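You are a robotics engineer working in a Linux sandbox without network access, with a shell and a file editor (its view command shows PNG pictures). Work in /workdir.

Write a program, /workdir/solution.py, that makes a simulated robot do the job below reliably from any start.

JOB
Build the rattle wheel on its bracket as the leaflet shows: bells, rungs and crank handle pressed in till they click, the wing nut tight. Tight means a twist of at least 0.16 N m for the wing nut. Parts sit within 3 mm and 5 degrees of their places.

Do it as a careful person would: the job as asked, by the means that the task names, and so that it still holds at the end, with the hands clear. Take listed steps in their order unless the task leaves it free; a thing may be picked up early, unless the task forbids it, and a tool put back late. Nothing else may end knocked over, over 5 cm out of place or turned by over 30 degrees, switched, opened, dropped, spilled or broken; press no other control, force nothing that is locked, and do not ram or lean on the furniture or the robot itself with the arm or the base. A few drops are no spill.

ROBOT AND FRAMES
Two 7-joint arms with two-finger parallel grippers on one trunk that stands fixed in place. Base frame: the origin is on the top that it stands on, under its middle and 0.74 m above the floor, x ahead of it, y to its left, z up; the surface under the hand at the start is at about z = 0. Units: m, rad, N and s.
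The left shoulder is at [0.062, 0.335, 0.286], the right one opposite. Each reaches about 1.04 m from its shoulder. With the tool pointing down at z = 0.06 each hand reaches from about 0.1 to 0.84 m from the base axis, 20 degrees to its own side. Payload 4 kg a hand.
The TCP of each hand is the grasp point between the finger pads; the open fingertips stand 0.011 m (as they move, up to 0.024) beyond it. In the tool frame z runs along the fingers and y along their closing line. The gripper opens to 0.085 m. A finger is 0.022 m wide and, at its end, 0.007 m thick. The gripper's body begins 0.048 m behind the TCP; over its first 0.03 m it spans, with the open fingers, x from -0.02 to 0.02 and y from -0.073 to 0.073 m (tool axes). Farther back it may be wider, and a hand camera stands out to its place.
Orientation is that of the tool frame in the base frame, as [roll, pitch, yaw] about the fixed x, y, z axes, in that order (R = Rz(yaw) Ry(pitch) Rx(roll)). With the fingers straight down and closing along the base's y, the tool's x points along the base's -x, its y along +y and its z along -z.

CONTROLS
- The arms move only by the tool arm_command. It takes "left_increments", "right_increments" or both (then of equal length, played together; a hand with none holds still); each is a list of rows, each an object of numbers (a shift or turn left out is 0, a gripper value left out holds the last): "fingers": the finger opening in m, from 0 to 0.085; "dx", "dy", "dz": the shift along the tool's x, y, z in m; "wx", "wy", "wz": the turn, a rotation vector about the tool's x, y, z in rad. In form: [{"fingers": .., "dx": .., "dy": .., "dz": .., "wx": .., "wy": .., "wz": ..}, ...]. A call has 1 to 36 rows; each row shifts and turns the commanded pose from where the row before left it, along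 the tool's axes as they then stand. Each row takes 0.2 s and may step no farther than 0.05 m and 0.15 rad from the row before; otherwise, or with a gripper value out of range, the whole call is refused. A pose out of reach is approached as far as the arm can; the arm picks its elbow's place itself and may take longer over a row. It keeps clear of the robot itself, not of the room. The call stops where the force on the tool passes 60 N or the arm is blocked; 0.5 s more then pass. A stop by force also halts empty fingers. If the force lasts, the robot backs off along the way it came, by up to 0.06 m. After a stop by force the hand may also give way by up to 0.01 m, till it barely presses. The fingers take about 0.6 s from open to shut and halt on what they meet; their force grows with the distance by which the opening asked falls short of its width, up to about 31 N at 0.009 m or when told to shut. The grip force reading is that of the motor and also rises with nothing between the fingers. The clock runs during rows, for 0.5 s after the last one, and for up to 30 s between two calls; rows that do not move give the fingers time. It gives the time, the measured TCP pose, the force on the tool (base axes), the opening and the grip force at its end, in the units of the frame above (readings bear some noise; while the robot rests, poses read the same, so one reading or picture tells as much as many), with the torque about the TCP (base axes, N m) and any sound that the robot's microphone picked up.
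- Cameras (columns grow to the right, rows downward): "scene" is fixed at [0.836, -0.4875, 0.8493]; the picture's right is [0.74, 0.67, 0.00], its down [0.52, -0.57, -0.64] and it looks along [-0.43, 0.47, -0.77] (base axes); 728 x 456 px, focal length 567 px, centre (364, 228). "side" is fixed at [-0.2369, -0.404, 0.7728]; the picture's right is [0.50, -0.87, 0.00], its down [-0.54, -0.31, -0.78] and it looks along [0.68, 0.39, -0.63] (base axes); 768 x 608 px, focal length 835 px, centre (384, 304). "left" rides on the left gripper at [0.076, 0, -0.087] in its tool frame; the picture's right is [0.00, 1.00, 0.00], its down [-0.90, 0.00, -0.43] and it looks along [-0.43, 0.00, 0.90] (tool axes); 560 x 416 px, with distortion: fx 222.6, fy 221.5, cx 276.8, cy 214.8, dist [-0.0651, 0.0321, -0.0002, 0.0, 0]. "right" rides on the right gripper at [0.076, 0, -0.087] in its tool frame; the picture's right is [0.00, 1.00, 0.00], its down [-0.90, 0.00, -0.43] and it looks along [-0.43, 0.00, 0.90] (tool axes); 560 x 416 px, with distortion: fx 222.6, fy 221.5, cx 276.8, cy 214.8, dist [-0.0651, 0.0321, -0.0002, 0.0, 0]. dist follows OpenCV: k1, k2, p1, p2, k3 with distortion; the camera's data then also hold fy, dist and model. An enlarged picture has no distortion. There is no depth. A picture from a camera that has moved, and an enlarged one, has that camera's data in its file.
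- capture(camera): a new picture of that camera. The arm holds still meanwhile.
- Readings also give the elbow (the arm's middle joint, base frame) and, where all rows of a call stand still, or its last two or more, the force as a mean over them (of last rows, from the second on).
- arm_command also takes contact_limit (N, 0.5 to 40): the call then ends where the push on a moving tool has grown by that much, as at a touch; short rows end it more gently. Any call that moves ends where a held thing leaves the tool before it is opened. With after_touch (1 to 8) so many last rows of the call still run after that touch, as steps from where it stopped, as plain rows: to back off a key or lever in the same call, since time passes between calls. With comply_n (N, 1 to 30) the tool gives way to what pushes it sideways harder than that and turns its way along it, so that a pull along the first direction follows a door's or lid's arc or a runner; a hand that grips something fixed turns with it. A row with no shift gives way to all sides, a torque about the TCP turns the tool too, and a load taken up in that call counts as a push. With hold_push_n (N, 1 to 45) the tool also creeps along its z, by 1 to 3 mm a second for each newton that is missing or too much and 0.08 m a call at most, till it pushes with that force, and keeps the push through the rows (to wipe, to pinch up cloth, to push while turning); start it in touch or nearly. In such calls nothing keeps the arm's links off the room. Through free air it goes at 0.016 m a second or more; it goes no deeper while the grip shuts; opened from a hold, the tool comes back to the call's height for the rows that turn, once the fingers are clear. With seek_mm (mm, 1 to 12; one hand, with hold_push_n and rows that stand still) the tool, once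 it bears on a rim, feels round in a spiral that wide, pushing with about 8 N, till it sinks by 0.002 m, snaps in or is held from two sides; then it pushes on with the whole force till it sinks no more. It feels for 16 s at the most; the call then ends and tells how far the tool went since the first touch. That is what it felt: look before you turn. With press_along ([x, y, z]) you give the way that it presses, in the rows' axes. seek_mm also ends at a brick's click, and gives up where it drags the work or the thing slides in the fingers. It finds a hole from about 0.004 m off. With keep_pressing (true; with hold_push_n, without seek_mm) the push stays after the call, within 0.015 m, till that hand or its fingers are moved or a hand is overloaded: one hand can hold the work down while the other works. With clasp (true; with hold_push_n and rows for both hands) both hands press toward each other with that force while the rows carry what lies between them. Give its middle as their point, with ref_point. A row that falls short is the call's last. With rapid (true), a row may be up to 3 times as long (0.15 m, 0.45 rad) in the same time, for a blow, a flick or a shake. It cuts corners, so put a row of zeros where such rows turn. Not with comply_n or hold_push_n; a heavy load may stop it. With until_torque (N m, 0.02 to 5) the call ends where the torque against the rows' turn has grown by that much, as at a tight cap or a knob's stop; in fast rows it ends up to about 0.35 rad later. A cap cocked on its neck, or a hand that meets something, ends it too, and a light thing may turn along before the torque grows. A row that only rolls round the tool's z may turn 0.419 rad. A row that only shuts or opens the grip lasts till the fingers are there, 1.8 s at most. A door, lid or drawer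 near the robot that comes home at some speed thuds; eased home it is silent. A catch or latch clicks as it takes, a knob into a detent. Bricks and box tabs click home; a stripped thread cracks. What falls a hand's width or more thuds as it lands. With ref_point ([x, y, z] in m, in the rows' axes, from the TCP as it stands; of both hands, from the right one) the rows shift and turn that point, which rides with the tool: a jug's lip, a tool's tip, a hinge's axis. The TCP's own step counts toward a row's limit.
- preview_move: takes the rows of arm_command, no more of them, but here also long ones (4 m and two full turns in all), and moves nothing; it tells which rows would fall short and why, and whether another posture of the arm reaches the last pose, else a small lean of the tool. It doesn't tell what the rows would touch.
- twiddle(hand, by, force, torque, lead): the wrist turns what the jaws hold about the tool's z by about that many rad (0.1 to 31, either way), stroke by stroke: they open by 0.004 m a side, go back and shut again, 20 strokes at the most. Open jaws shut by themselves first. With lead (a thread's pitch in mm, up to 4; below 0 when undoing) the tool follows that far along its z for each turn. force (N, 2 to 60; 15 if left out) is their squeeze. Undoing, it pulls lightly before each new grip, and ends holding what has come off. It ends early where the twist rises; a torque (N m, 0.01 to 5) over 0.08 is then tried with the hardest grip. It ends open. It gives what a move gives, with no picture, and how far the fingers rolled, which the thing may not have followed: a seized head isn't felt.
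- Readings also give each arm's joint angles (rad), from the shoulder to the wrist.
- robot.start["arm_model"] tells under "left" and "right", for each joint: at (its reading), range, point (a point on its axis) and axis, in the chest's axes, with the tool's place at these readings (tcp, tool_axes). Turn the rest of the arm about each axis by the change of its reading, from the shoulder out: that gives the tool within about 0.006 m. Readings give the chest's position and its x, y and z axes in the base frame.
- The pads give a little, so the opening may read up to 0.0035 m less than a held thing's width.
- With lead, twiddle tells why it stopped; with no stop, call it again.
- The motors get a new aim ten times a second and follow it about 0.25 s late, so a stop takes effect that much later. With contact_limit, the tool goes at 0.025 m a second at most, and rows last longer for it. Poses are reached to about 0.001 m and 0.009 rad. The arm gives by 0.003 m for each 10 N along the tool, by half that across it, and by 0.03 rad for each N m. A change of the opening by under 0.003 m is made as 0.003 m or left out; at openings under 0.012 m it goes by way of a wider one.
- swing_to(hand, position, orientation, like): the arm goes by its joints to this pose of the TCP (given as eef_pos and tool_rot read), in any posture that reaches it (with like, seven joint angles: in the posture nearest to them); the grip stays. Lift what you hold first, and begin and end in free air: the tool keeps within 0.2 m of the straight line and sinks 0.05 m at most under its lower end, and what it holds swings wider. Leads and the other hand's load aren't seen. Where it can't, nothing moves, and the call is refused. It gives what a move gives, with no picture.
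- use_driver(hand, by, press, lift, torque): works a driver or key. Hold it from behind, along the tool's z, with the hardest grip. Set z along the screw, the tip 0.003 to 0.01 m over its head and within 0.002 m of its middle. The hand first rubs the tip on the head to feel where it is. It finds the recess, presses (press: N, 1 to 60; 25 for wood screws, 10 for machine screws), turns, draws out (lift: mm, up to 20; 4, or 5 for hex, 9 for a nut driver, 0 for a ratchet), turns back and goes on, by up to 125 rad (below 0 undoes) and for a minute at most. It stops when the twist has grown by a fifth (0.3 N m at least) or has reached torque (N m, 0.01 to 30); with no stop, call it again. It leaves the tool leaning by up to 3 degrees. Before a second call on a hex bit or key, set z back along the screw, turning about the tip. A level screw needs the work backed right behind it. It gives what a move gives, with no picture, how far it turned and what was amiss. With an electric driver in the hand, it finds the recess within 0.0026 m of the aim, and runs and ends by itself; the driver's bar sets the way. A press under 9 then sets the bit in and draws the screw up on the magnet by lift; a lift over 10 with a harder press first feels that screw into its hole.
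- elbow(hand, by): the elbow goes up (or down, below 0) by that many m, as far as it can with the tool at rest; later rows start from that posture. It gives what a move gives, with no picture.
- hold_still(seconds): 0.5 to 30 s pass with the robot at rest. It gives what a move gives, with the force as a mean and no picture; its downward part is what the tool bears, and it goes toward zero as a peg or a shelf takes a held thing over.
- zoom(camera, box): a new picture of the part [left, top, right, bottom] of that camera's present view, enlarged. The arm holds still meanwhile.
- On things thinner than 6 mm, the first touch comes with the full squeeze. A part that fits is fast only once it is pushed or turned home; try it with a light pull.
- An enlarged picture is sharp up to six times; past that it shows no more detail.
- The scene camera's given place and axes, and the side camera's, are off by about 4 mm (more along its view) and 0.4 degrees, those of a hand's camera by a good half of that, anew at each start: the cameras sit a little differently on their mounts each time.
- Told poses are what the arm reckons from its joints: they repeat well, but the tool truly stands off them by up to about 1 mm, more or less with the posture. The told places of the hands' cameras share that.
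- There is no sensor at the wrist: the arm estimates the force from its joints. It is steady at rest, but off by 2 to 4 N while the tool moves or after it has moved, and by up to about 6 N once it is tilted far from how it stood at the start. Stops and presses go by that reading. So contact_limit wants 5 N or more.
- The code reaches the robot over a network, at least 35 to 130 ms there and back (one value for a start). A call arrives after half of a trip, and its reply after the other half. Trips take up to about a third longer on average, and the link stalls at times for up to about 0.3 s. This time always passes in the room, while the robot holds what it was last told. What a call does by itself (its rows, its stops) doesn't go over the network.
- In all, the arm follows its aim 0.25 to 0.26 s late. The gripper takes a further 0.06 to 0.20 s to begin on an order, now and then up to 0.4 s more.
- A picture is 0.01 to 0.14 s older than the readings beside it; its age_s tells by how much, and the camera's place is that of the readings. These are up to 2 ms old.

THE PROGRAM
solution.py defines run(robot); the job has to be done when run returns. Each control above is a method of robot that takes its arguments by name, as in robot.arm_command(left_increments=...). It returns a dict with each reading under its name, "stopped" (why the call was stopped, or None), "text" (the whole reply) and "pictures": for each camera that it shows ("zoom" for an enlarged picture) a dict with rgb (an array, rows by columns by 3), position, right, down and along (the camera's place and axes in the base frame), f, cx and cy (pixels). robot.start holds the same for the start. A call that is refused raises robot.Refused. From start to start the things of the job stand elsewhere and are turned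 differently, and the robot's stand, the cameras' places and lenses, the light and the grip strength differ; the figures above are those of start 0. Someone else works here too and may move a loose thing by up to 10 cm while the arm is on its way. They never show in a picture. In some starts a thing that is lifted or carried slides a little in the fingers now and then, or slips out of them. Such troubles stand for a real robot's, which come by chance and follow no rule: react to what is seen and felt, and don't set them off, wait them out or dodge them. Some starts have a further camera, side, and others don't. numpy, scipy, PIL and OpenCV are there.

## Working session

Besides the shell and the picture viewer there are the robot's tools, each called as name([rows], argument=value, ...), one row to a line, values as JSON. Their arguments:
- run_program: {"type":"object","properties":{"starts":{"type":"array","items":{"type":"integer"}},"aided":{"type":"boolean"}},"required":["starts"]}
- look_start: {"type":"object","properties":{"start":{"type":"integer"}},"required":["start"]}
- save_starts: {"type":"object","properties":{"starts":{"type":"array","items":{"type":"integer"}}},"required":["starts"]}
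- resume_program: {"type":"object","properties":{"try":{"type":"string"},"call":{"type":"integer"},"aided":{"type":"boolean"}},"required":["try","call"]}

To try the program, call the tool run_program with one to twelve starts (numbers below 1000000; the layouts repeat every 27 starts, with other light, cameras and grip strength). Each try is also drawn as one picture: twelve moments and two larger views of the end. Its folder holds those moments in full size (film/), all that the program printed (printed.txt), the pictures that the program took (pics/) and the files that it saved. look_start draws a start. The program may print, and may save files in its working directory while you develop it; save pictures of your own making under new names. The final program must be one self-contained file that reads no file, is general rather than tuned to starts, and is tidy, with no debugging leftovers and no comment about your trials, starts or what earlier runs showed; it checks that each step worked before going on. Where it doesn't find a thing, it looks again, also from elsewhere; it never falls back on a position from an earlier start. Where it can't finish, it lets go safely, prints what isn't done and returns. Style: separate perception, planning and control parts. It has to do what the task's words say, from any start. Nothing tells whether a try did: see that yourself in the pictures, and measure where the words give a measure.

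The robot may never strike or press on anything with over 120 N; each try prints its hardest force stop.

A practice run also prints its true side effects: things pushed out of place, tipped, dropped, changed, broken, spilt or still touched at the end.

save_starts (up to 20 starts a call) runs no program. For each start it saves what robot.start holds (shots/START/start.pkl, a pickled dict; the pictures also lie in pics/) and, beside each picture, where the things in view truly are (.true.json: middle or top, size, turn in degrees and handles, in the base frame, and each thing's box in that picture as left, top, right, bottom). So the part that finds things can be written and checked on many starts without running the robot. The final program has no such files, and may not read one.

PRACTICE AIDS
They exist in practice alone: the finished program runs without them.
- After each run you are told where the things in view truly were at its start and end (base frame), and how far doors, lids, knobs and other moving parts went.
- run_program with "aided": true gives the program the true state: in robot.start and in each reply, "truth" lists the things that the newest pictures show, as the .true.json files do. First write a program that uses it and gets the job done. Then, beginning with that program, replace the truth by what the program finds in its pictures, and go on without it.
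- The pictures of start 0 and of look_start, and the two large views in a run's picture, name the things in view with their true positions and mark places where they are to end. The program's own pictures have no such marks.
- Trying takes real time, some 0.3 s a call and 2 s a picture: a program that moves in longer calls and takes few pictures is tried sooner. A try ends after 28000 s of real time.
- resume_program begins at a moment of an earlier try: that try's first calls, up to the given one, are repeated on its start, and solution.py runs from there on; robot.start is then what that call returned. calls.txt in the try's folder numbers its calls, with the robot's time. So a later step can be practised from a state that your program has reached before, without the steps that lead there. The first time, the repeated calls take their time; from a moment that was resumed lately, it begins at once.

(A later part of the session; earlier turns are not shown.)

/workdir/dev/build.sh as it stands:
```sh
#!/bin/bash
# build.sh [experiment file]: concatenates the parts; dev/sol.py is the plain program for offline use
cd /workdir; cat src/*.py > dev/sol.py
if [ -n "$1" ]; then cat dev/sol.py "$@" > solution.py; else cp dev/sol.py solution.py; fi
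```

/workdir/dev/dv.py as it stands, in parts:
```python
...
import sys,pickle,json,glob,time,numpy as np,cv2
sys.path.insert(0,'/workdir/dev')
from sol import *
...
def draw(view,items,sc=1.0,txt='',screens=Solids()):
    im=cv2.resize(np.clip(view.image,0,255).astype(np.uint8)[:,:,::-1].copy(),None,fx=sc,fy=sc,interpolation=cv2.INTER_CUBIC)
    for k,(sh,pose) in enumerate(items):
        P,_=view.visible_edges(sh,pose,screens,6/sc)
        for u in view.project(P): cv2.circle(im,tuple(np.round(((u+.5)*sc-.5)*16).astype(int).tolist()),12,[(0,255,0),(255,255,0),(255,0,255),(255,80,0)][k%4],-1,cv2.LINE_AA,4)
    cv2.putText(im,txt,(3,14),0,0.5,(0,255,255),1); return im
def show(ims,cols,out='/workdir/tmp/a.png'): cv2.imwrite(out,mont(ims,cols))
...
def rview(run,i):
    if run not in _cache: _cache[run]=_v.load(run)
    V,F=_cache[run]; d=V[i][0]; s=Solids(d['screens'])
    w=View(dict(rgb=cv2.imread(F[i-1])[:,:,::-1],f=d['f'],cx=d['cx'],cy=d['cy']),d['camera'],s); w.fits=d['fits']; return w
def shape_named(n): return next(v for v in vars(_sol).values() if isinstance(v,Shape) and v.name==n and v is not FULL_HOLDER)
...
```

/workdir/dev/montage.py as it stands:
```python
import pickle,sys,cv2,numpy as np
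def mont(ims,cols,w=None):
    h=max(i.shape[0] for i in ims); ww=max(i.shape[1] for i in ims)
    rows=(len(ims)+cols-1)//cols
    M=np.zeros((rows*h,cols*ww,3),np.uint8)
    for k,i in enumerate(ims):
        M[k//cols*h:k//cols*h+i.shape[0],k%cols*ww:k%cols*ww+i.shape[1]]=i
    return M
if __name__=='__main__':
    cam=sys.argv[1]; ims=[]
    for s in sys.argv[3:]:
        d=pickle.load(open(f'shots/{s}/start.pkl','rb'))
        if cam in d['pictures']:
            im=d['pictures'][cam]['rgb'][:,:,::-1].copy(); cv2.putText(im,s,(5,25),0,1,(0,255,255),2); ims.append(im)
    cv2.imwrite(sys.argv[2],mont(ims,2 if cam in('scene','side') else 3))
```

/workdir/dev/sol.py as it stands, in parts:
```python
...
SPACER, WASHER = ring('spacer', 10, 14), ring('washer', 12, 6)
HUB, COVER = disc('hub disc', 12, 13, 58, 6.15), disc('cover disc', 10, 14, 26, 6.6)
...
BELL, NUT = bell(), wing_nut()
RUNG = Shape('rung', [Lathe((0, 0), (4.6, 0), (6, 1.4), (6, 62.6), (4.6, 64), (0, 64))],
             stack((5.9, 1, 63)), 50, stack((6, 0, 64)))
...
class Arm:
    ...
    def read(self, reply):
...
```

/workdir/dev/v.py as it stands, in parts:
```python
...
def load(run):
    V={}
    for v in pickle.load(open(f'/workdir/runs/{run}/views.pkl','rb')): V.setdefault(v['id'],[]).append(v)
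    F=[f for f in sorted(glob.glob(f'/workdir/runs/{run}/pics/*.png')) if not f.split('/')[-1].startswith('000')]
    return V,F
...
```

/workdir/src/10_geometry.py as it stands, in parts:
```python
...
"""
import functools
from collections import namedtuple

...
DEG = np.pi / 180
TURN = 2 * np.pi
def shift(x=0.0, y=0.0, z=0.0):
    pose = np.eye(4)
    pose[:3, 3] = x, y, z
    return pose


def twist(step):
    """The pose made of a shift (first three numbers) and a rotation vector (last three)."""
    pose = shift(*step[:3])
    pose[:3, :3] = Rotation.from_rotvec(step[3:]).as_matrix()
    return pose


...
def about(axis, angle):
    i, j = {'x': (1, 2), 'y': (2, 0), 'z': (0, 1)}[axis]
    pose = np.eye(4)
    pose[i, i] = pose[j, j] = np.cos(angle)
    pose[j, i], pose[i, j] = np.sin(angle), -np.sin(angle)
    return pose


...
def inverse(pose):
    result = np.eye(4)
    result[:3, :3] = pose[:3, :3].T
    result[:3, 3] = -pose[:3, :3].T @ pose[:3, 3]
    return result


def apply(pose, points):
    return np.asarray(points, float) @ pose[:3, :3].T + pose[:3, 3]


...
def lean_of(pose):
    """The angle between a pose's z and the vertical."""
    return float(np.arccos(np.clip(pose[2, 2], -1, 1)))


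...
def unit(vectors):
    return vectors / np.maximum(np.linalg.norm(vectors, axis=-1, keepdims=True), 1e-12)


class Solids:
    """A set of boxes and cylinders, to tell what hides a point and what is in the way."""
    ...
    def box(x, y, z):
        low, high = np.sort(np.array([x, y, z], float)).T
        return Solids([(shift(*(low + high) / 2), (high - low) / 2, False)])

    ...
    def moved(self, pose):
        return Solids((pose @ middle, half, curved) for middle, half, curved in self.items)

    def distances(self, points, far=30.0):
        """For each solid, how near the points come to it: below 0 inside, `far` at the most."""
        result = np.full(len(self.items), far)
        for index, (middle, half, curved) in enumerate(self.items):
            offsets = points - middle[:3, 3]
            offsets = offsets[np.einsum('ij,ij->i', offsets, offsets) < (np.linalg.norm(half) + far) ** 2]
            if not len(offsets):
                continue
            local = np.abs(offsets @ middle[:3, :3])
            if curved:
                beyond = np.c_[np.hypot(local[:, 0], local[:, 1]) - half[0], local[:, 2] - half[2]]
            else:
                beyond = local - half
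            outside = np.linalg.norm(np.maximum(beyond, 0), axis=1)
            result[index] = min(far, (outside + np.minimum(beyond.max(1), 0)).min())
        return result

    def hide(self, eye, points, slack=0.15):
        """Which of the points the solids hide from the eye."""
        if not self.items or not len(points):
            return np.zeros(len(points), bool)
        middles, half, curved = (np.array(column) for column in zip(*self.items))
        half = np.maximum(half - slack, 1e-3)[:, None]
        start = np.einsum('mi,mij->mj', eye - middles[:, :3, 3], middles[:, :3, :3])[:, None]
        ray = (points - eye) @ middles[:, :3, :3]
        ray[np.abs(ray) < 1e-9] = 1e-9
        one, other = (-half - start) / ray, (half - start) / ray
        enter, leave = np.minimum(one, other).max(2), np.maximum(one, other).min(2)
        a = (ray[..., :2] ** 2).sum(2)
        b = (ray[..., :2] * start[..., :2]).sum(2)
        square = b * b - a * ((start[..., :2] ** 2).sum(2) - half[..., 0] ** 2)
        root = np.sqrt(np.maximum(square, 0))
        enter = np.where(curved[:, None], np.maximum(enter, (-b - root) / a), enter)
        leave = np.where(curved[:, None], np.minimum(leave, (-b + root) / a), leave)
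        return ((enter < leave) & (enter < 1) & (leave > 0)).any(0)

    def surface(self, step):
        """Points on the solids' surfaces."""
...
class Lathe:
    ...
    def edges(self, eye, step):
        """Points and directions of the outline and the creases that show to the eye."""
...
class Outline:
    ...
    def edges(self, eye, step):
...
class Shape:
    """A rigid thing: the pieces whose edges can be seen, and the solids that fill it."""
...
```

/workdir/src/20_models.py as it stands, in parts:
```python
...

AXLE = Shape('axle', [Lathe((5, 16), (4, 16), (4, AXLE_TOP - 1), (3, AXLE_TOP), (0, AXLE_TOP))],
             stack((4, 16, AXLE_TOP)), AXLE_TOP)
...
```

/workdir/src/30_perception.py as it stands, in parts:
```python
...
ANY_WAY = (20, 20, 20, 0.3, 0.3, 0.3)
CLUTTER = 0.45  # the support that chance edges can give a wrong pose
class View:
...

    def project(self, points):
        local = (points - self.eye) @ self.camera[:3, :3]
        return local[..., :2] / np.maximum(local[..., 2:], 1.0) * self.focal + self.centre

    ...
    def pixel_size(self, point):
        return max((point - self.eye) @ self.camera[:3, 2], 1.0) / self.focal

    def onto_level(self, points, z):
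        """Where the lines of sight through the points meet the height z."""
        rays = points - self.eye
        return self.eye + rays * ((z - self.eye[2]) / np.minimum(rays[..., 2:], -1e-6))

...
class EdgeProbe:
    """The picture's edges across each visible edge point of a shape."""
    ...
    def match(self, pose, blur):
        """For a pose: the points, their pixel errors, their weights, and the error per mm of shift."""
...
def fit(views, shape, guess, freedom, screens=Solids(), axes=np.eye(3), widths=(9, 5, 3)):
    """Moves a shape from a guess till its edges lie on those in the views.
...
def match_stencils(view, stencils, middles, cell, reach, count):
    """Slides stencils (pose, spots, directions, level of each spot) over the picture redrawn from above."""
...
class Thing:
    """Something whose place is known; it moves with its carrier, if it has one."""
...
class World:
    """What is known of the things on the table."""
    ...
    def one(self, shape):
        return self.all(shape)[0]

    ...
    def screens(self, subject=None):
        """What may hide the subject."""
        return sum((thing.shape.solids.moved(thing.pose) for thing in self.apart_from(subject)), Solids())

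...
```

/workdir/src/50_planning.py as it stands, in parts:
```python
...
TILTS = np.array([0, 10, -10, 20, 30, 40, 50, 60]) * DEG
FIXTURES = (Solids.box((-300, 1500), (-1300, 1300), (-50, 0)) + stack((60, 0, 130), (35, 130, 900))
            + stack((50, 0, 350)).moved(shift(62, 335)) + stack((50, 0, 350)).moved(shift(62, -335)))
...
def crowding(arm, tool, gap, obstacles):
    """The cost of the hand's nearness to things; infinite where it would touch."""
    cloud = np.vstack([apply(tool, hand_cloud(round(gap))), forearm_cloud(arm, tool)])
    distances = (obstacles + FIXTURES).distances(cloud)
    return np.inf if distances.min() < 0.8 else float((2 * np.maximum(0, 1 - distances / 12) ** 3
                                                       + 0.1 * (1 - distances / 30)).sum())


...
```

run_program(starts=[1,2,7,10], aided=true)

```text
start 1: the program ran to its end; ended at 398 s after 323 calls; force stops 0; side effects: none; picture: runs/027_start1/film.png
truly, at the start (base frame, m): axle spacer middle [0.528, -0.113, 0.027], turned -85.0 degrees; hub disc middle [0.275, -0.054, 0.029], turned 89.0 degrees; cover disc middle [0.298, 0.133, 0.013], turned 84.0 degrees; nylon washer middle [0.577, -0.109, 0.029], turned -85.0 degrees; spool rung middle [0.519, -0.013, 0.037], turned -85.0 degrees; spool rung middle [0.514, 0.036, 0.037], turned -85.0 degrees; spool rung middle [0.569, -0.009, 0.037], turned -85.0 degrees; spool rung middle [0.564, 0.041, 0.037], turned -85.0 degrees; spool rung middle [0.618, -0.005, 0.037], turned -85.0 degrees; spool rung middle [0.614, 0.045, 0.037], turned -85.0 degrees; brass bell middle [0.523, -0.063, 0.034], turned -85.0 degrees; brass bell middle [0.573, -0.059, 0.034], turned -85.0 degrees; crank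 handle middle [0.623, -0.054, 0.035], turned -85.0 degrees; wing nut middle [0.627, -0.104, 0.03], turned 85.0 degrees; rattle wheel leaflet middle [0.438, 0.326, 0.133], turned -5.0 degrees
truly, at the end (base frame, m): axle spacer middle [0.4, 0.014, 0.023], turned -83.0 degrees; hub disc middle [0.4, 0.015, 0.059], turned 19.0 degrees; cover disc middle [0.317, 0.087, 0.034], turned 88.0 degrees; nylon washer middle [0.4, 0.015, 0.091], turned -79.0 degrees; spool rung middle [0.466, -0.062, 0.006], turned 158.0 degrees; spool rung middle [0.408, 0.058, 0.066], turned -92.0 degrees; spool rung middle [0.358, 0.001, 0.067], turned -170.0 degrees; spool rung middle [0.368, -0.072, 0.022], turned 98.0 degrees; spool rung middle [0.546, -0.027, 0.026], turned 96.0 degrees; spool rung middle [0.614, 0.045, 0.037], turned -85.0 degrees; brass bell middle [0.383, -0.005, 0.056], turned -110.0 degrees; brass bell middle [0.573, -0.059, 0.034], turned -84.0 degrees; crank handle middle [0.554, -0.048, 0.029], turned -5.0 degrees; wing nut middle [0.536, -0.057, 0.03], turned 94.0 degrees; rattle wheel leaflet middle [0.438, 0.326, 0.133], turned -5.0 degrees; parts holder middle [0.571, -0.034, 0.016], turned 5.0 degrees
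365.5 -13.2 49.4 y8.0 l0.2) seat (564.6 39.4 4.3 y4.8 l0.0) -> (array([409.,  58.,  66.]), -93.0, 0) later (array([409.,  58.,  66.]), -93
R cover disc share 0.58 at (349.5 72.7 132.6 y102.1 l0.2) seat (292.9 130.2 0.0 y54.2 l0.0) -> (array([317.,  87.,  34.]), 88.0, 22) later (array([317.,  87.,  

[]

start 2: the program ran to its end; ended at 426 s after 344 calls; force stops 0; side effects: none; picture: runs/027_start2/film.png
truly, at the start (base frame, m): axle spacer middle [0.494, -0.121, 0.027], turned -96.0 degrees; hub disc middle [0.26, -0.124, 0.029], turned -57.0 degrees; cover disc middle [0.211, 0.036, 0.013], turned 93.0 degrees; nylon washer middle [0.544, -0.126, 0.029], turned -96.0 degrees; spool rung middle [0.505, -0.022, 0.037], turned -96.0 degrees; spool rung middle [0.51, 0.028, 0.037], turned -96.0 degrees; spool rung middle [0.554, -0.027, 0.037], turned -96.0 degrees; spool rung middle [0.56, 0.023, 0.037], turned -96.0 degrees; spool rung middle [0.604, -0.032, 0.037], turned -96.0 degrees; spool rung middle [0.609, 0.017, 0.037], turned -96.0 degrees; brass bell middle [0.499, -0.071, 0.034], turned -96.0 degrees; brass bell middle [0.549, -0.077, 0.034], turned -96.0 degrees; crank handle middle [0.599, -0.082, 0.035], turned -96.0 degrees; wing nut middle [0.594, -0.132, 0.03], turned 74.0 degrees; parts holder middle [0.552, -0.052, 0.016], turned -6.0 degrees; rattle wheel leaflet middle [0.462, 0.324, 0.133], turned -3.0 degrees
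truly, at the end (base frame, m): axle spacer middle [0.4, 0.015, 0.023], turned -80.0 degrees; hub disc middle [0.4, 0.015, 0.059], turned -74.0 degrees; cover disc middle [0.315, 0.03, 0.04], turned 76.0 degrees; nylon washer middle [0.518, -0.102, 0.023], turned -101.0 degrees; spool rung middle [0.43, 0.047, 0.068], turned -44.0 degrees; spool rung middle [0.369, -0.017, 0.066], turned -103.0 degrees; spool rung middle [0.462, 0.004, 0.017], turned 33.0 degrees; spool rung middle [0.464, 0.018, 0.017], turned -132.0 degrees; spool rung middle [0.461, 0.215, 0.006], turned 99.0 degrees; spool rung middle [0.61, 0.018, 0.037], turned -96.0 degrees; brass bell middle [0.419, -0.003, 0.057], turned -30.0 degrees; brass bell middle [0.445, -0.032, 0.013], turned 65.0 degrees; crank handle middle [0.464, -0.013, 0.009], turned -82.0 degrees; wing nut middle [0.594, -0.131, 0.03], turned 73.0 degrees; parts holder middle [0.552, -0.052, 0.016], turned -6.0 degrees; rattle wheel leaflet middle [0.462, 0.324, 0.133], turned -3.0 degrees
435.9 46.7 51.7 y8.8 l0.6) seat (560.0 22.5 5.4 y-5.8 l0.0) -> (array([433.,  44.,  67.]), -55.0, 0) later (array([433.,  44.,  67.]), -55
R cover disc share 0.69 at (400.4 14.7 142.6 y105.2 l0.2) seat (205.9 32.9 0.0 y2.6 l0.0) -> (array([315.,  30.,  40.]), 76.0, 30) later (array([315.,  30.,  40

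[]

start 7: the program ran to its end; ended at 451 s after 341 calls; force stops 0; side effects: none; picture: runs/027_start7/film.png
truly, at the start (base frame, m): axle spacer middle [0.624, 0.142, 0.027], turned 79.0 degrees; hub disc middle [0.82, 0.061, 0.029], turned -22.0 degrees; cover disc middle [0.82, -0.117, 0.013], turned 101.0 degrees; nylon washer middle [0.575, 0.152, 0.029], turned 79.0 degrees; spool rung middle [0.605, 0.044, 0.037], turned 79.0 degrees; spool rung middle [0.595, -0.005, 0.037], turned 79.0 degrees; spool rung middle [0.556, 0.054, 0.037], turned 79.0 degrees; spool rung middle [0.546, 0.005, 0.037], turned 79.0 degrees; spool rung middle [0.507, 0.064, 0.037], turned 79.0 degrees; spool rung middle [0.497, 0.015, 0.037], turned 79.0 degrees; brass bell middle [0.614, 0.093, 0.034], turned 79.0 degrees; brass bell middle [0.565, 0.103, 0.034], turned 79.0 degrees; crank handle middle [0.516, 0.113, 0.035], turned 79.0 degrees; wing nut middle [0.526, 0.162, 0.03], turned -111.0 degrees; checked napkin middle [0.29, 0.08, 0.001], its own corners [[0.439, 0.23, 0.002], [0.14, 0.23, 0.0], [0.14, -0.07, 0.0], [0.44, -0.07, 0.0]], 100% lying open; parts holder middle [0.561, 0.079, 0.016], turned 169.0 degrees
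truly, at the end (base frame, m): axle spacer middle [0.7, -0.015, 0.023], turned 12.0 degrees; hub disc middle [0.7, -0.015, 0.059], turned 115.0 degrees; cover disc middle [0.817, -0.115, 0.013], turned 101.0 degrees; nylon washer middle [0.677, 0.019, 0.045], turned 37.0 degrees; spool rung middle [0.647, -0.048, 0.006], turned 157.0 degrees; spool rung middle [0.718, -0.055, 0.066], turned -158.0 degrees; spool rung middle [0.656, -0.011, 0.067], turned 83.0 degrees; spool rung middle [0.578, -0.074, 0.006], turned -83.0 degrees; spool rung middle [0.554, 0.02, 0.026], turned 35.0 degrees; spool rung middle [0.497, 0.015, 0.037], turned 79.0 degrees; brass bell middle [0.721, -0.03, 0.056], turned 172.0 degrees; brass bell middle [0.629, 0.046, 0.034], turned 83.0 degrees; crank handle middle [0.741, -0.021, 0.056], turned 53.0 degrees; wing nut middle [0.611, 0.073, 0.03], turned -142.0 degrees; rattle wheel leaflet middle [0.75, -0.306, 0.133], turned -178.0 degrees; parts holder middle [0.56, 0.079, 0.016], turned 169.0 degrees
632.4 -8.6 52.7 y175.0 l0.2) seat (545.3 5.7 5.0 y168.7 l0.0) -> (array([647., -48.,   6.]), 157.0, 90) later (array([647., -48.,   6.]), 
R cover disc share 0.28 at (805.9 -104.2 52.6 y131.3 l0.2) seat (821.1 -116.5 0.0 y10.6 l0.0) -> (array([ 817., -115.,   13.]), 101.0, 0) later (array([ 817., -

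[]

start 10: the program ran to its end; ended at 395 s after 294 calls; force stops 0; side effects: none; picture: runs/027_start10/film.png
truly, at the start (base frame, m): axle spacer middle [0.571, -0.372, 0.027], turned 34.0 degrees; hub disc middle [0.768, -0.34, 0.029], turned -156.0 degrees; cover disc middle [0.686, -0.548, 0.013], turned -60.0 degrees; nylon washer middle [0.542, -0.33, 0.029], turned 34.0 degrees; spool rung middle [0.488, -0.428, 0.037], turned 34.0 degrees; spool rung middle [0.447, -0.456, 0.037], turned 34.0 degrees; spool rung middle [0.46, -0.387, 0.037], turned 34.0 degrees; spool rung middle [0.418, -0.415, 0.037], turned 34.0 degrees; spool rung middle [0.432, -0.345, 0.037], turned 34.0 degrees; spool rung middle [0.39, -0.373, 0.037], turned 34.0 degrees; brass bell middle [0.529, -0.4, 0.034], turned 34.0 degrees; brass bell middle [0.501, -0.359, 0.034], turned 34.0 degrees; crank handle middle [0.473, -0.317, 0.035], turned 34.0 degrees; wing nut middle [0.514, -0.289, 0.03], turned -156.0 degrees; rattle wheel leaflet middle [0.391, -0.693, 0.133], turned 139.0 degrees; parts holder middle [0.48, -0.373, 0.016], turned 124.0 degrees
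truly, at the end (base frame, m): axle spacer middle [0.591, -0.471, 0.023], turned 39.0 degrees; hub disc middle [0.59, -0.47, 0.059], turned 175.0 degrees; cover disc middle [0.686, -0.548, 0.013], turned -60.0 degrees; nylon washer middle [0.609, -0.385, 0.011], turned -123.0 degrees; spool rung middle [0.615, -0.434, 0.066], turned 38.0 degrees; spool rung middle [0.703, -0.737, 0.006], turned -49.0 degrees; spool rung middle [0.67, -0.528, 0.016], turned -17.0 degrees; spool rung middle [0.608, -0.51, 0.067], turned 35.0 degrees; spool rung middle [0.464, -0.504, 0.006], turned 150.0 degrees; spool rung middle [0.39, -0.373, 0.037], turned 34.0 degrees; brass bell middle [0.566, -0.481, 0.056], turned 22.0 degrees; brass bell middle [0.501, -0.358, 0.034], turned 34.0 degrees; crank handle middle [0.622, -0.472, 0.051], turned 50.0 degrees; wing nut middle [0.59, -0.47, 0.138], turned -177.0 degrees; parts holder middle [0.48, -0.373, 0.016], turned 124.0 degrees; rattle wheel leaflet middle [0.391, -0.693, 0.133], turned 139.0 degrees
.0) -> (array([ 622., -472.,   51.]), 50.0, 78) later (array([ 62
R rung share 0.99 at (611.6 -508.2 49.6 y118.4 l0.1) seat (418.1 -413.6 4.9 y124.2 l0.0) -> (array([ 608., -510.,   67.]), 35.0, 0) later (array([ 608., -510., 
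R fail cover disc the fingers met something on the way to the cover disc

[]
```

```bash
cd /workdir; for s in 1 2 7 10; do echo $s; grep "^R" runs/027_start$s/out.txt | sed -e 's/array//g; s/  */ /g; s/ y[-0-9.]* l[0-9.]*//g; s/seat ([^)]*)//; s/\.,/,/g; s/heard: //g' | cut -c1-150; done; python - <<'E'
import sys; sys.path.insert(0,'/workdir/dev')
from dv import *
ims=[]
for s in (1,2,7,10):
    run=f'027_start{s}'; R=pickle.load(open(f'/workdir/runs/{run}/drops.pkl','rb'))
    for r in R:
        if r['close']:
            im=np.clip(rview(run,r['close'][0]).image,0,255).astype(np.uint8)[:,:,::-1]
            im=cv2.resize(im[:,72:-72],(240,240),interpolation=cv2.INTER_AREA).copy()
            cv2.putText(im,f"{s} {r['shape'][:5]} t{r['true'][3]}",(3,14),0,0.5,(0,255,255),1); ims.append(im)
show(ims,6)
E
```

```text
1
R fail bell no way to reach the bell and its place
R rung share 0.46 at (430.9 -13.0 87.2)  -> (([466, -62, 6.]), 158.0, 90) later (([466, -62, 6.]), 158.0, 90) ['snap']
R rung share 0.94 at (365.7 -14.1 49.1)  -> (([365, -12, 67.]), -122.0, 1) later (([365, -12, 67.]), -122.0, 0) ['snap']
R rung share 0.39 at (526.2 -9.8 61.4)  -> (([546, -25, 26.]), 96.0, 90) later (([546, -25, 26.]), 96.0, 90) ['snap']
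R washer share 0.95 at (401.1 13.7 134.3)  -> (([400, 15, 91.]), -69.0, 0) later (([400, 15, 91.]), -69.0, 0) ['snap']
R wing nut share 0.47 at (513.3 -46.4 97.5)  -> (([536, -57, 30.]), 94.0, 0) later (([536, -57, 30.]), 94.0, 0) ['snap']
R crank handle share 0.50 at (523.7 -17.4 83.4)  -> (([554, -48, 29.]), -5.0, 84) later (([554, -48, 29.]), -5.0, 84) ['snap']
R rung share 0.93 at (365.5 -13.2 49.4)  -> (([409, 58, 66.]), -93.0, 0) later (([409, 58, 66.]), -93.0, 0) ['snap']
R cover disc share 0.58 at (349.5 72.7 132.6)  -> (([317, 87, 34.]), 88.0, 22) later (([317, 87, 34.]), 88.0, 22) ['snap']
2
R bell share 0.47 at (439.5 -0.8 128.5)  -> (([445, -32, 13.]), 66.0, 132) later (([445, -32, 13.]), 66.0, 132) ['snap']
R rung share 0.78 at (434.2 44.0 49.5)  -> (([437, 38, 67.]), -73.0, 0) later (([437, 38, 67.]), -73.0, 0) ['snap']
R rung share 0.53 at (454.2 26.7 67.5)  -> (([488, 13, 26.]), -94.0, 86) later (([488, 13, 26.]), -94.0, 86) ['snap']
R rung share 0.61 at (436.1 41.3 74.1)  -> (([461, 215, 6.]), 99.0, 90) later (([461, 215, 6.]), 99.0, 90) ['snap']
R washer share 0.38 at (501.5 -84.5 80.9)  -> (([ 518, -102, 23.]), -101.0, 0) later (([ 518, -102, 23.]), -101.0, 0) ['snap']
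R wing nut share 0.23 at (577.7 -118.7 53.7)  -> (([ 594, -131, 30.]), 73.0, 0) later (([ 594, -131, 30.]), 73.0, 0) ['snap']
R crank handle share 0.80 at (444.4 14.2 117.3)  -> (([465, -13, 9.]), -84.0, 84) later (([465, -13, 9.]), -84.0, 84) ['snap']
R rung share 0.98 at (435.9 46.7 51.7)  -> (([433, 44, 67.]), -55.0, 0) later (([433, 44, 67.]), -55.0, 0) ['snap']
R cover disc share 0.69 at (400.4 14.7 142.6)  -> (([315, 30, 40.]), 76.0, 30) later (([315, 30, 40.]), 76.0, 30) ['snap']
7
R bell share 0.48 at (645.1 30.4 109.5)  -> (([629, 46, 34.]), 83.0, 0) later (([629, 46, 34.]), 83.0, 0) ['snap']
R rung share 0.58 at (647.7 -5.4 53.6)  -> (([592, 2, 26.]), 127.0, 90) later (([592, 2, 26.]), 127.0, 90) ['snap']
R rung share 0.95 at (655.3 -11.8 50.1)  -> (([656, -11, 67.]), 82.0, 0) later (([656, -11, 67.]), 82.0, 0) ['snap']
R rung share 0.40 at (565.7 33.9 42.0)  -> (([606, -15, 26.]), -52.0, 90) later (([606, -15, 26.]), -52.0, 90) ['snap']
R washer share 0.70 at (687.2 2.0 142.3)  -> (([676, 20, 45.]), 37.0, 0) later (([676, 20, 45.]), 37.0, 0) ['snap', 'thud']
R wing nut share 0.53 at (631.5 55.3 110.6)  -> (([611, 73, 30.]), -142.0, 0) later (([611, 73, 30.]), -142.0, 0) ['snap', 'thud']
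R crank handle share 0.99 at (743.7 -14.4 115.8)  -> (([741, -21, 56.]), 53.0, 20) later (([741, -21, 56.]), 53.0, 20) ['snap', 'thud']
R rung share 0.61 at (632.4 -8.6 52.7)  -> (([647, -48, 6.]), 157.0, 90) later (([647, -48, 6.]), 157.0, 90) ['snap', 'thud']
R cover disc share 0.28 at (805.9 -104.2 52.6)  -> (([ 817, -115, 13.]), 101.0, 0) later (([ 817, -115, 13.]), 101.0, 0) ['snap', 'thud']
10
R fail bell no way to reach the bell and its place
R rung share 0.79 at (610.9 -508.3 53.6)  -> (([ 671, -528, 16.]), -17.0, 90) later (([ 671, -528, 16.]), -17.0, 90) ['snap']
R rung share 0.59 at (585.9 -485.2 140.6)  -> (([ 464, -504, 6.]), 150.0, 90) later (([ 464, -504, 6.]), 150.0, 90) ['snap']
R rung share 0.61 at (589.2 -501.0 100.0)  -> (([ 703, -737, 6.]), -49.0, 90) later (([ 703, -737, 6.]), -49.0, 90) ['snap']
R washer share 0.58 at (579.0 -434.6 134.1)  -> (([ 609, -385, 11.]), -123.0, 90) later (([ 609, -385, 11.]), -123.0, 90) ['snap']
R wing nut share 0.89 at (591.0 -469.4 136.3)  -> (([ 590, -470, 138.]), -180.0, 0) later (([ 590, -470, 138.]), -180.0, 0) ['snap']
R crank handle share 0.97 at (633.9 -469.9 115.3)  -> (([ 622, -472, 51.]), 50.0, 78) later (([ 622, -472, 51.]), 50.0, 78) ['snap']
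R rung share 0.99 at (611.6 -508.2 49.6)  -> (([ 608, -510, 67.]), 35.0, 0) later (([ 608, -510, 67.]), 35.0, 0) ['snap']
R fail cover disc the fingers met something on the way to the cover disc
```

View /workdir/tmp/a.png

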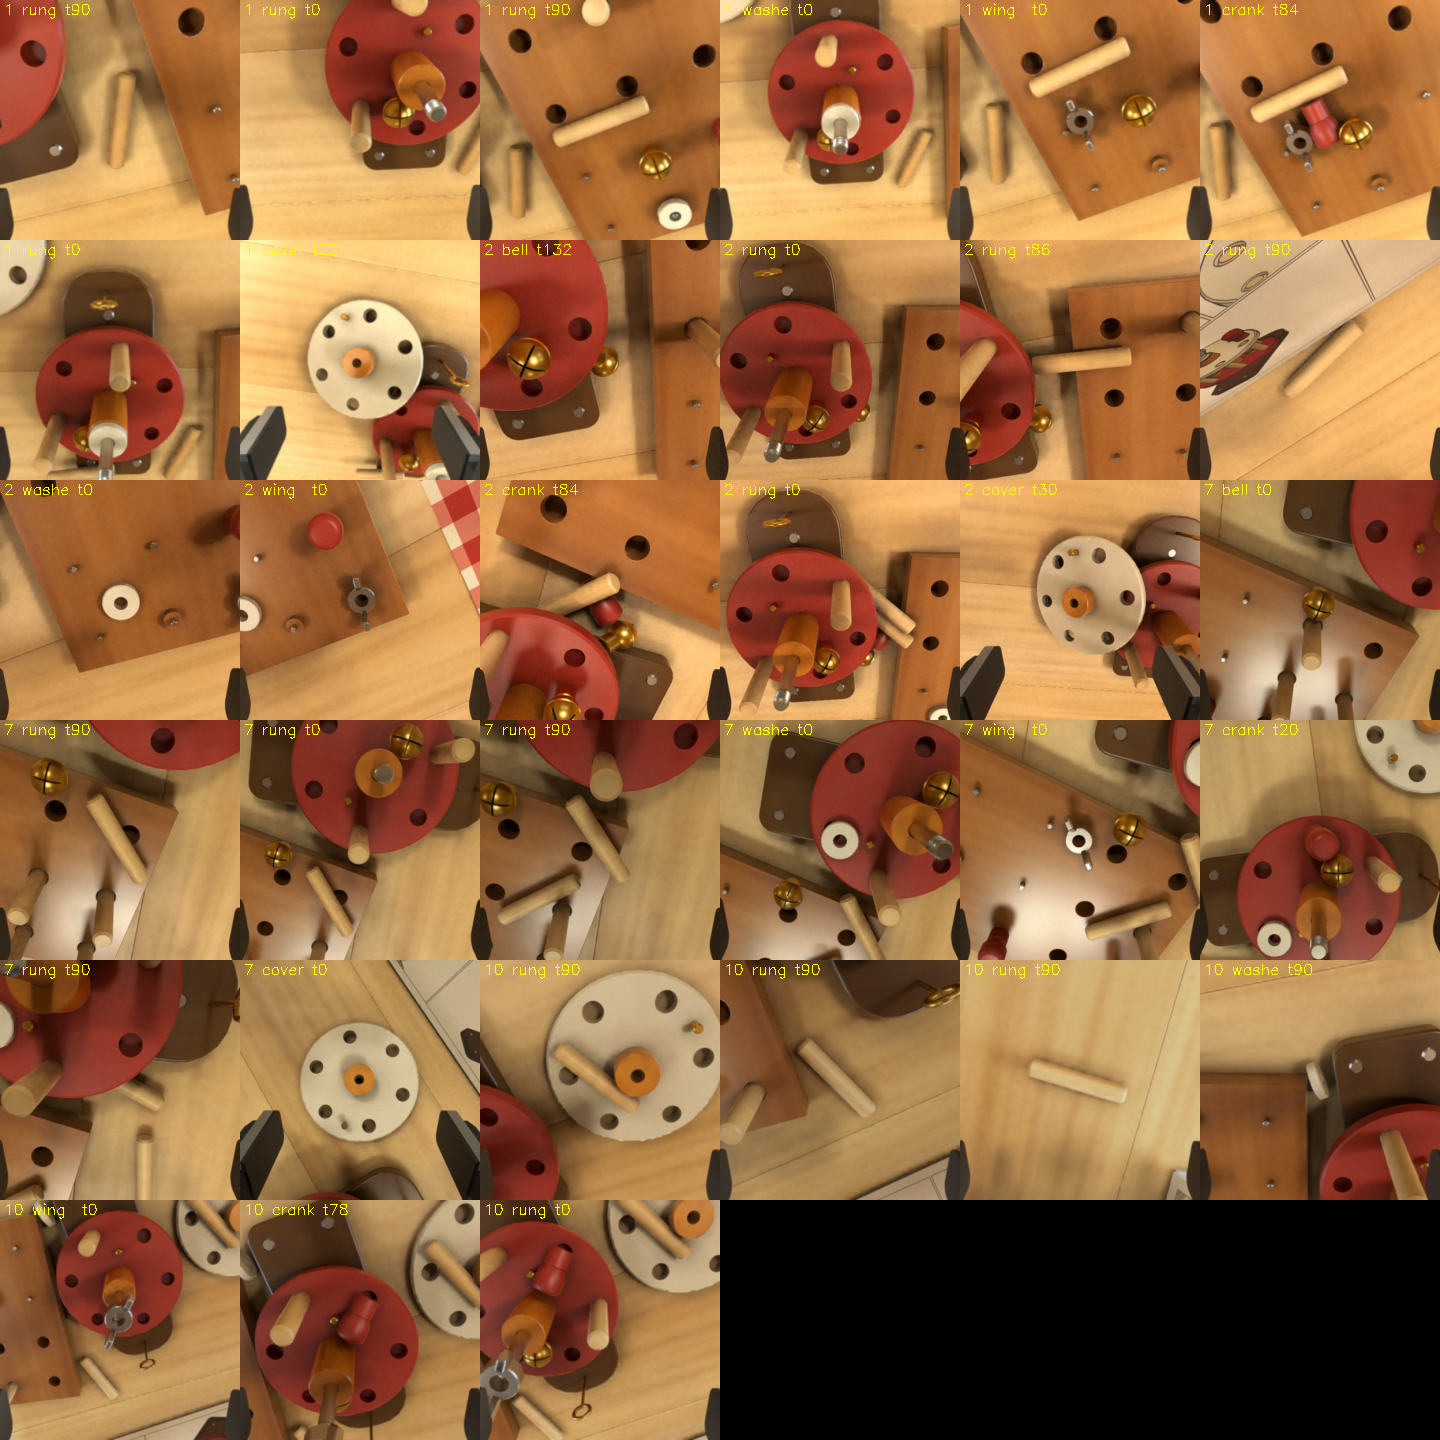

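```bash
cd /workdir; cat > src/35_search.py <<'E'
def facing(point, eye):
    """A frame at a point, with its z toward the eye."""
    toward = unit(eye - point)
    return twist(np.r_[point, unit(np.cross((0, 0, 1), toward)) * np.arccos(toward[2])])


def middle_of(shape, pose):
    return apply(pose, (0, 0, shape.height / 2))


def outlines_like(view, shape, point, reach):
    """Poses, any way up, that give a part an outline like some in the picture within reach of a point."""
    frame = facing(point, view.eye)
    square = view.in_frame(frame)
    size = np.hypot(shape.radius, shape.height / 2)
    cell = max(view.pixel_size(point), size / 28, 0.7)
    leans = {RUNG: (20, 40, 65, 90), SPACER: (10, 30, 55, 85), WASHER: (10, 35, 60, 85), HUB: (5, 20, 35, 50),
             COVER: (5, 20, 35, 50)}.get(shape, (10, 35, 60, 90, 120, 150))
    spins = np.arange(0, 180, 30) * DEG if shape is NUT else (0.0,)
    poses = []
    for lean in np.array(leans) * DEG:
        stencils = []
        for rise, spin in itertools.product((-14, 8, 32), spins):
            pose = shift(z=rise) @ about('y', lean) @ about('z', spin) @ shift(z=-shape.height / 2)
            points, directions = shape.edges(pose, square.eye, 1.5 * cell)
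            seen = ~shape.solids.moved(pose).hide(square.eye, points)
            spots = square.onto_level(points[seen], 0)
            along = unit(square.onto_level((points + 0.01 * directions)[seen], 0) - spots)
            swing = size if shape is NUT else max(shape.height / 2 * np.sin(lean), shape.radius * (1 - np.cos(lean)))
            for yaw in np.linspace(0, TURN, int(TURN * swing / (3 * cell)) + 4, endpoint=False):
                turn = about('z', yaw)
                stencils.append((turn @ pose, apply(turn, spots), apply(turn, along), np.zeros(len(spots), int)))
        for _, pose in match_stencils(square, stencils, [np.zeros(3)], cell, reach, 4):
            aside = middle_of(shape, pose) * (1, 1, 0)
            swung = shift(*square.eye) @ facing(np.zeros(3), square.eye - aside) @ shift(*-square.eye)
            poses.append(frame @ swung @ shift(*-aside) @ pose)
    return poses


def evidence(fix):
    """By how much the pictures bear out a fix beyond chance."""
    return (fix.support - CLUTTER) * np.sqrt(fix.count)


def rests(shape, pose, solids):
    """Whether a part in this pose touches the table or a thing, without sinking into one."""
    cloud = apply(pose, shape.solids.surface(3.0))
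    return -2.5 < min(cloud[:, 2].min(), solids.distances(cloud).min()) < 3.0


def find_part(views, shape, point, reach, screens):
    """The best fix of a loose part that may lie any way up near a point, from two or more views."""
    fixes = []
    for view in views:
        others = [other for other in views if other is not view]
        alone = [fit([view], shape, pose, ANY_WAY, widths=(6, 3)) for pose in outlines_like(view, shape, point, reach)]
        for fix in sorted(alone, key=evidence, reverse=True)[:8]:
            sight = unit(view.eye - middle_of(shape, fix.pose))
            poses = [shift(*sight * rise) @ fix.pose for rise in range(-36, 37, 3)]
            poses = [pose for pose in poses if apply(pose, shape.cloud)[:, 2].min() > -6]
            if poses:
                pose = max(poses, key=lambda pose: sum(
                    (EdgeProbe(other, shape, pose, screens, 5).match(pose, 5.0)[2] - CLUTTER).sum() for other in others))
                fixes.append(fit(views, shape, pose, ANY_WAY, screens))
    fixes = [fix for fix in fixes if rests(shape, fix.pose, screens)]
    return sorted(fixes, key=evidence, reverse=True)


E
python - <<'E'
p='/workdir/src/30_perception.py'; s=open(p).read()
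s=s.replace('''    def project(self, points):
        local = (points''','''    def in_frame(self, frame):
        """The same view, with the camera's pose told in another frame."""
        other = copy.copy(self)
        other.camera = inverse(frame) @ self.camera
        other.eye = other.camera[:3, 3]
        return other

    def project(self, points):
        local = (points''')
open(p,'w').write(s)
p='/workdir/src/10_geometry.py'; s=open(p).read()
s=s.replace("import functools\n","import copy\nimport functools\nimport itertools\n")
open(p,'w').write(s)
E
cat > dev/d1.py <<'E'
from dv import *
import dv
def world_of(st):
    w=World(); w.things=[Thing(shape_named(n),np.eye(4)) for n,_,_ in st['things']]
    for t,(_,c,d) in zip(w.things,st['things']): t.__dict__.update(d); t.carrier=None if c is None or isinstance(c,str) else w.things[c]
    return w
def samples():
    for s in (1,2,7,10):
        run=f'027_start{s}'
        for k,r in enumerate(pickle.load(open(f'/workdir/runs/{run}/drops.pkl','rb'))):
            if len(r['close'])==2: yield f'{s}.{k}',run,r
if __name__=='__main__':
    rng=np.random.default_rng(0); ims=[]
    for name,run,r in samples():
        if len(sys.argv)>1 and name not in sys.argv[1:]: continue
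        shape=shape_named(r['shape']); w=world_of(r['state']); V=[rview(run,i) for i in r['close']]; c=r['true'][1]
        pt=c+np.r_[rng.uniform(-15,15,2),rng.uniform(-10,10)]; t=time.time()
        F=find_part(V,shape,pt,50,w.screens())
        ang=np.arccos(unit(V[0].eye-c)@unit(V[1].eye-c))/DEG
        d=lambda f: np.linalg.norm(middle_of(shape,f.pose)-c)
        tl=lambda f: min(lean_of(f.pose)/DEG,180-lean_of(f.pose)/DEG) if shape in (RUNG,WASHER,SPACER) else lean_of(f.pose)/DEG
        f=lambda f:'%.1f(%.2f n%d d%.1f t%.0f)'%(evidence(f),f.support,f.count,d(f),tl(f))
        print(name,shape.name[:5],'t%d'%r['true'][3],'a%.0f %.0fs'%(ang,time.time()-t),[f(x) for x in F[:1]],'| false',[f(x) for x in F if d(x)>6][:1],flush=True)
        for v in V: ims.append(draw(v,[(shape,x.pose) for x in F[:1]],0.7,name,w.screens()))
    if len(ims)<20: show(ims,4)
E
dev/build.sh dev/e3.py dev/wrap.py; cd dev; python d1.py
```

```text
1.0 rung t90 a11 3s ['4.2(0.73 n224 d2.5 t86)'] | false ['1.7(0.55 n263 d20.0 t54)']
1.1 rung t0 a11 4s ['0.2(0.46 n170 d35.1 t2)'] | false ['0.2(0.46 n170 d35.1 t2)']
1.2 rung t90 a11 3s ['7.9(0.99 n216 d0.8 t90)'] | false ['5.8(0.83 n236 d11.3 t67)']
1.3 washe t0 a11 2s [] | false []
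1.4 wing  t0 a11 44s [] | false []
1.5 crank t84 a11 6s ['3.9(0.75 n172 d1.5 t85)'] | false ['3.6(0.79 n113 d25.6 t29)']
1.6 rung t0 a11 4s ['-0.0(0.45 n201 d37.9 t28)'] | false ['-0.0(0.45 n201 d37.9 t28)']
1.7 cover t22 a11 3s ['13.0(0.95 n668 d1.8 t23)'] | false ['-6.6(0.22 n783 d40.2 t49)']
2.0 bell t132 a11 7s ['-0.3(0.43 n139 d42.9 t18)'] | false ['-0.3(0.43 n139 d42.9 t18)']
2.1 rung t0 a11 4s [] | false []
2.2 rung t86 a11 3s ['5.7(0.90 n157 d5.7 t86)'] | false ['5.0(0.83 n176 d21.7 t79)']
2.3 rung t90 a25 3s ['5.5(0.86 n184 d0.7 t89)'] | false ['2.9(0.85 n53 d27.2 t71)']
2.4 washe t0 a11 3s ['7.0(0.95 n201 d1.8 t2)'] | false ['1.7(0.57 n198 d58.1 t68)']
2.5 wing  t0 a11 46s ['-0.4(0.43 n276 d37.0 t78)'] | false ['-0.4(0.43 n276 d37.0 t78)']
2.6 crank t84 a18 5s ['2.3(0.65 n135 d0.7 t80)'] | false ['0.1(0.46 n142 d9.3 t39)']
2.7 rung t0 a11 4s [] | false []
2.8 cover t30 a11 3s ['13.2(0.95 n686 d1.4 t30)'] | false []
7.0 bell t0 a10 6s ['4.1(0.79 n150 d1.5 t3)'] | false ['3.2(0.69 n166 d6.2 t71)']
7.1 rung t90 a11 4s ['7.3(0.93 n226 d0.8 t90)'] | false []
7.2 rung t0 a7 4s ['5.7(0.91 n156 d77.1 t89)'] | false ['5.7(0.91 n156 d77.1 t89)']
7.3 rung t90 a11 4s ['6.9(0.92 n218 d1.4 t90)'] | false ['6.7(0.91 n206 d62.4 t89)']
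7.4 washe t0 a21 3s ['6.7(0.93 n193 d0.6 t6)'] | false []
7.5 wing  t0 a11 43s ['2.5(0.60 n275 d65.8 t44)'] | false ['2.5(0.60 n275 d65.8 t44)']
7.7 rung t90 a7 3s ['4.5(0.80 n169 d64.6 t87)'] | false ['4.5(0.80 n169 d64.6 t87)']
10.0 rung t90 a11 3s ['6.3(0.90 n197 d1.3 t89)'] | false ['-0.8(0.39 n165 d54.0 t26)']
10.1 rung t90 a11 3s ['6.9(0.92 n219 d1.1 t88)'] | false ['3.6(0.69 n224 d9.3 t70)']
10.2 rung t90 a16 3s ['6.5(0.89 n214 d1.1 t90)'] | false ['2.3(0.59 n259 d19.9 t42)']
10.3 washe t90 a11 2s ['2.5(0.62 n214 d54.1 t71)'] | false ['2.5(0.62 n214 d54.1 t71)']
10.4 wing  t0 a11 44s [] | false []
10.5 crank t78 a11 6s ['-0.2(0.43 n152 d91.8 t50)'] | false ['-0.2(0.43 n152 d91.8 t50)']
10.6 rung t0 a11 3s ['2.4(0.62 n197 d72.2 t70)'] | false ['2.4(0.62 n197 d72.2 t70)']
```

```bash
cd /workdir; python - <<'E'
p='/workdir/src/10_geometry.py'; s=open(p).read()
a=s.index('    def distances(self, points, far=30.0):'); b=s.index('    def hide(self, eye')
s=s[:a]+'''    def gaps(self, points, far=30.0):
        """How far each point (columns) is from each solid (rows): below 0 inside, `far` at the most."""
        result = np.full((len(self.items), len(points)), far)
        for row, (middle, half, curved) in zip(result, self.items):
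            offsets = points - middle[:3, 3]
            near = np.einsum('ij,ij->i', offsets, offsets) < (np.linalg.norm(half) + far) ** 2
            if not near.any():
                continue
            local = np.abs(offsets[near] @ middle[:3, :3])
            if curved:
                beyond = np.c_[np.hypot(local[:, 0], local[:, 1]) - half[0], local[:, 2] - half[2]]
            else:
                beyond = local - half
            row[near] = np.minimum(far, np.linalg.norm(np.maximum(beyond, 0), axis=1) + np.minimum(beyond.max(1), 0))
        return result

'''+s[b:]
open(p,'w').write(s)
p='/workdir/src/50_planning.py'; s=open(p).read()
s=s.replace("(obstacles + FIXTURES).distances(cloud)","(obstacles + FIXTURES).gaps(cloud).min(1)")
open(p,'w').write(s)
p='/workdir/src/35_search.py'; s=open(p).read()
a=s.index('def outlines_like('); b=s.index('def evidence(')
s=s[:a]+'''def attitudes(shape, fineness):
    """The ways that a loose part may be turned about its middle, in groups of like lean."""
    leans = {RUNG: (0, 20, 45, 70, 90), SPACER: (0, 30, 60, 90), WASHER: (0, 30, 60, 90), HUB: (0, 15, 30, 50),
             COVER: (0, 15, 30, 50), NUT: (0, 90, 180)}.get(shape, (0, 30, 60, 82, 110, 140, 180))
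    for lean in np.array(leans) * DEG:
        swing = shape.radius if shape is NUT else np.sin(lean) * max(shape.height / 2, 0.4 * shape.radius)
        spins = np.array([70, 110]) * DEG if shape is NUT and np.sin(lean) > 0.5 else [0.0]
        yield [about('z', yaw) @ about('y', lean) @ about('z', spin) @ shift(z=-shape.height / 2)
               for yaw in np.linspace(0, TURN, int(TURN * swing / fineness) + 1, endpoint=False) for spin in spins]


def outlines_like(view, shape, point, reach):
    """Poses, any way up, that give a part an outline like some in the picture within reach of a point."""
    frame = facing(point, view.eye)
    square = view.in_frame(frame)
    cell = max(view.pixel_size(point), np.hypot(shape.radius, shape.height / 2) / 28, 0.7)
    poses = []
    for group in attitudes(shape, 3 * cell):
        stencils = []
        for attitude in group:
            pose = inverse(frame) @ shift(*point) @ attitude
            points, directions = shape.edges(pose, square.eye, 1.5 * cell)
            seen = ~shape.solids.moved(pose).hide(square.eye, points)
            spots = square.onto_level(points[seen], 0)
            along = unit(square.onto_level((points + 0.01 * directions)[seen], 0) - spots)
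            stencils += [(shift(z=rise) @ pose, spots / (1 - rise / square.eye[2]), along, np.zeros(len(spots), int))
                         for rise in (-18, 0, 18, 36)]
        for _, pose in match_stencils(square, stencils, [np.zeros(3)], cell, reach, 4):
            aside = middle_of(shape, pose) * (1, 1, 0)
            swung = shift(*square.eye) @ facing(np.zeros(3), square.eye - aside) @ shift(*-square.eye)
            poses.append(frame @ swung @ shift(*-aside) @ pose)
    return poses


'''+s[b:]
a=s.index('def rests('); b=s.index('def find_part(')
s=s[:a]+'''def rests(shape, pose, solids):
    """Whether a part in this pose touches the table or a thing, and does not lie within one."""
    skin = shape.solids.surface(3.0)
    core = (skin - (0, 0, shape.height / 2)) * 0.7 + (0, 0, shape.height / 2)
    solids = solids + TABLE
    return (solids.gaps(apply(pose, skin)).min() < 3 and apply(pose, skin)[:, 2].min() > -3
            and (solids.gaps(apply(pose, core)).min(0) < 0).mean() < 0.25)


'''+s[b:]
open(p,'w').write(s)
p='/workdir/src/20_models.py'; s=open(p).read()
s=s.replace("AXLE = Shape('axle'","TABLE = Solids.box((-300, 1500), (-1300, 1300), (-50, 0))\nAXLE = Shape('axle'")
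open(p,'w').write(s)
p='/workdir/src/50_planning.py'; s=open(p).read()
s=s.replace("FIXTURES = (Solids.box((-300, 1500), (-1300, 1300), (-50, 0)) + stack","FIXTURES = (TABLE + stack")
open(p,'w').write(s)
E
dev/build.sh dev/e3.py dev/wrap.py; cd dev; python d1.py
```

```text
1.0 rung t90 a11 5s ['4.1(0.72 n224 d2.4 t85)'] | false ['1.7(0.55 n261 d19.2 t54)']
1.1 rung t0 a11 5s ['5.3(0.84 n188 d3.6 t1)'] | false ['2.7(0.63 n234 d14.7 t26)']
1.2 rung t90 a11 5s ['7.9(0.99 n216 d0.8 t90)'] | false ['4.6(0.81 n166 d7.0 t50)']
1.3 washe t0 a11 2s [] | false []
1.4 wing  t0 a11 7s ['0.7(0.50 n173 d48.3 t9)'] | false ['0.7(0.50 n173 d48.3 t9)']
1.5 crank t84 a11 6s ['4.0(0.75 n174 d1.5 t85)'] | false ['3.7(0.81 n104 d26.2 t19)']
1.6 rung t0 a11 5s ['7.1(0.97 n189 d1.2 t0)'] | false []
1.7 cover t22 a11 3s ['13.0(0.95 n668 d1.8 t23)'] | false ['-4.4(0.27 n595 d45.2 t21)']
2.0 bell t132 a11 7s ['2.8(0.90 n40 d29.5 t157)'] | false ['2.8(0.90 n40 d29.5 t157)']
2.1 rung t0 a11 5s ['7.6(0.99 n196 d1.6 t0)'] | false ['2.2(0.60 n221 d14.1 t6)']
2.2 rung t86 a11 5s ['5.0(0.81 n189 d5.6 t64)'] | false ['4.8(0.79 n196 d6.5 t60)']
2.3 rung t90 a25 5s ['5.6(0.86 n184 d0.7 t89)'] | false ['4.1(0.87 n98 d35.2 t68)']
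2.4 washe t0 a11 2s ['7.0(0.95 n201 d1.7 t2)'] | false ['1.1(0.53 n191 d58.8 t68)']
2.5 wing  t0 a11 7s ['3.8(0.71 n214 d7.8 t159)'] | false ['3.8(0.71 n214 d7.8 t159)']
2.6 crank t84 a18 6s ['0.8(0.52 n134 d10.7 t7)'] | false ['0.8(0.52 n134 d10.7 t7)']
2.7 rung t0 a11 5s ['7.5(0.99 n196 d1.4 t0)'] | false []
2.8 cover t30 a11 3s ['6.4(0.69 n684 d1.4 t30)'] | false ['-0.7(0.42 n720 d12.8 t44)']
7.0 bell t0 a10 7s ['4.2(0.82 n129 d3.6 t37)'] | false ['2.9(0.69 n148 d6.4 t83)']
7.1 rung t90 a11 4s ['7.3(0.94 n224 d0.8 t90)'] | false ['2.0(0.60 n189 d16.3 t44)']
7.2 rung t0 a7 4s ['7.4(0.98 n196 d0.7 t0)'] | false ['5.3(0.86 n170 d76.1 t85)']
7.3 rung t90 a11 4s ['6.9(0.92 n218 d1.4 t90)'] | false ['6.5(0.92 n197 d62.4 t90)']
7.4 washe t0 a21 2s ['6.7(0.93 n194 d0.6 t6)'] | false ['1.7(0.57 n191 d59.4 t89)']
7.5 wing  t0 a11 6s ['3.7(0.67 n278 d1.2 t1)'] | false ['-2.5(0.30 n274 d13.7 t91)']
7.7 rung t90 a7 4s ['4.5(0.82 n148 d72.9 t88)'] | false ['4.5(0.82 n148 d72.9 t88)']
10.0 rung t90 a11 4s ['6.2(0.89 n195 d1.3 t89)'] | false ['1.6(0.57 n189 d12.5 t37)']
10.1 rung t90 a11 4s ['6.8(0.93 n206 d1.4 t90)'] | false ['3.7(0.68 n242 d10.6 t66)']
10.2 rung t90 a16 4s ['6.5(0.89 n214 d1.1 t90)'] | false ['1.7(0.56 n247 d17.1 t56)']
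10.3 washe t90 a11 2s ['4.6(0.77 n202 d1.4 t90)'] | false ['1.6(0.56 n212 d32.9 t71)']
10.4 wing  t0 a11 7s ['3.9(0.68 n278 d2.5 t2)'] | false ['0.7(0.50 n238 d7.1 t174)']
10.5 crank t78 a11 6s ['4.4(0.83 n135 d1.5 t71)'] | false ['0.8(0.51 n171 d12.3 t27)']
10.6 rung t0 a11 5s ['7.2(0.96 n200 d2.3 t0)'] | false ['2.1(0.61 n187 d75.7 t76)']
```

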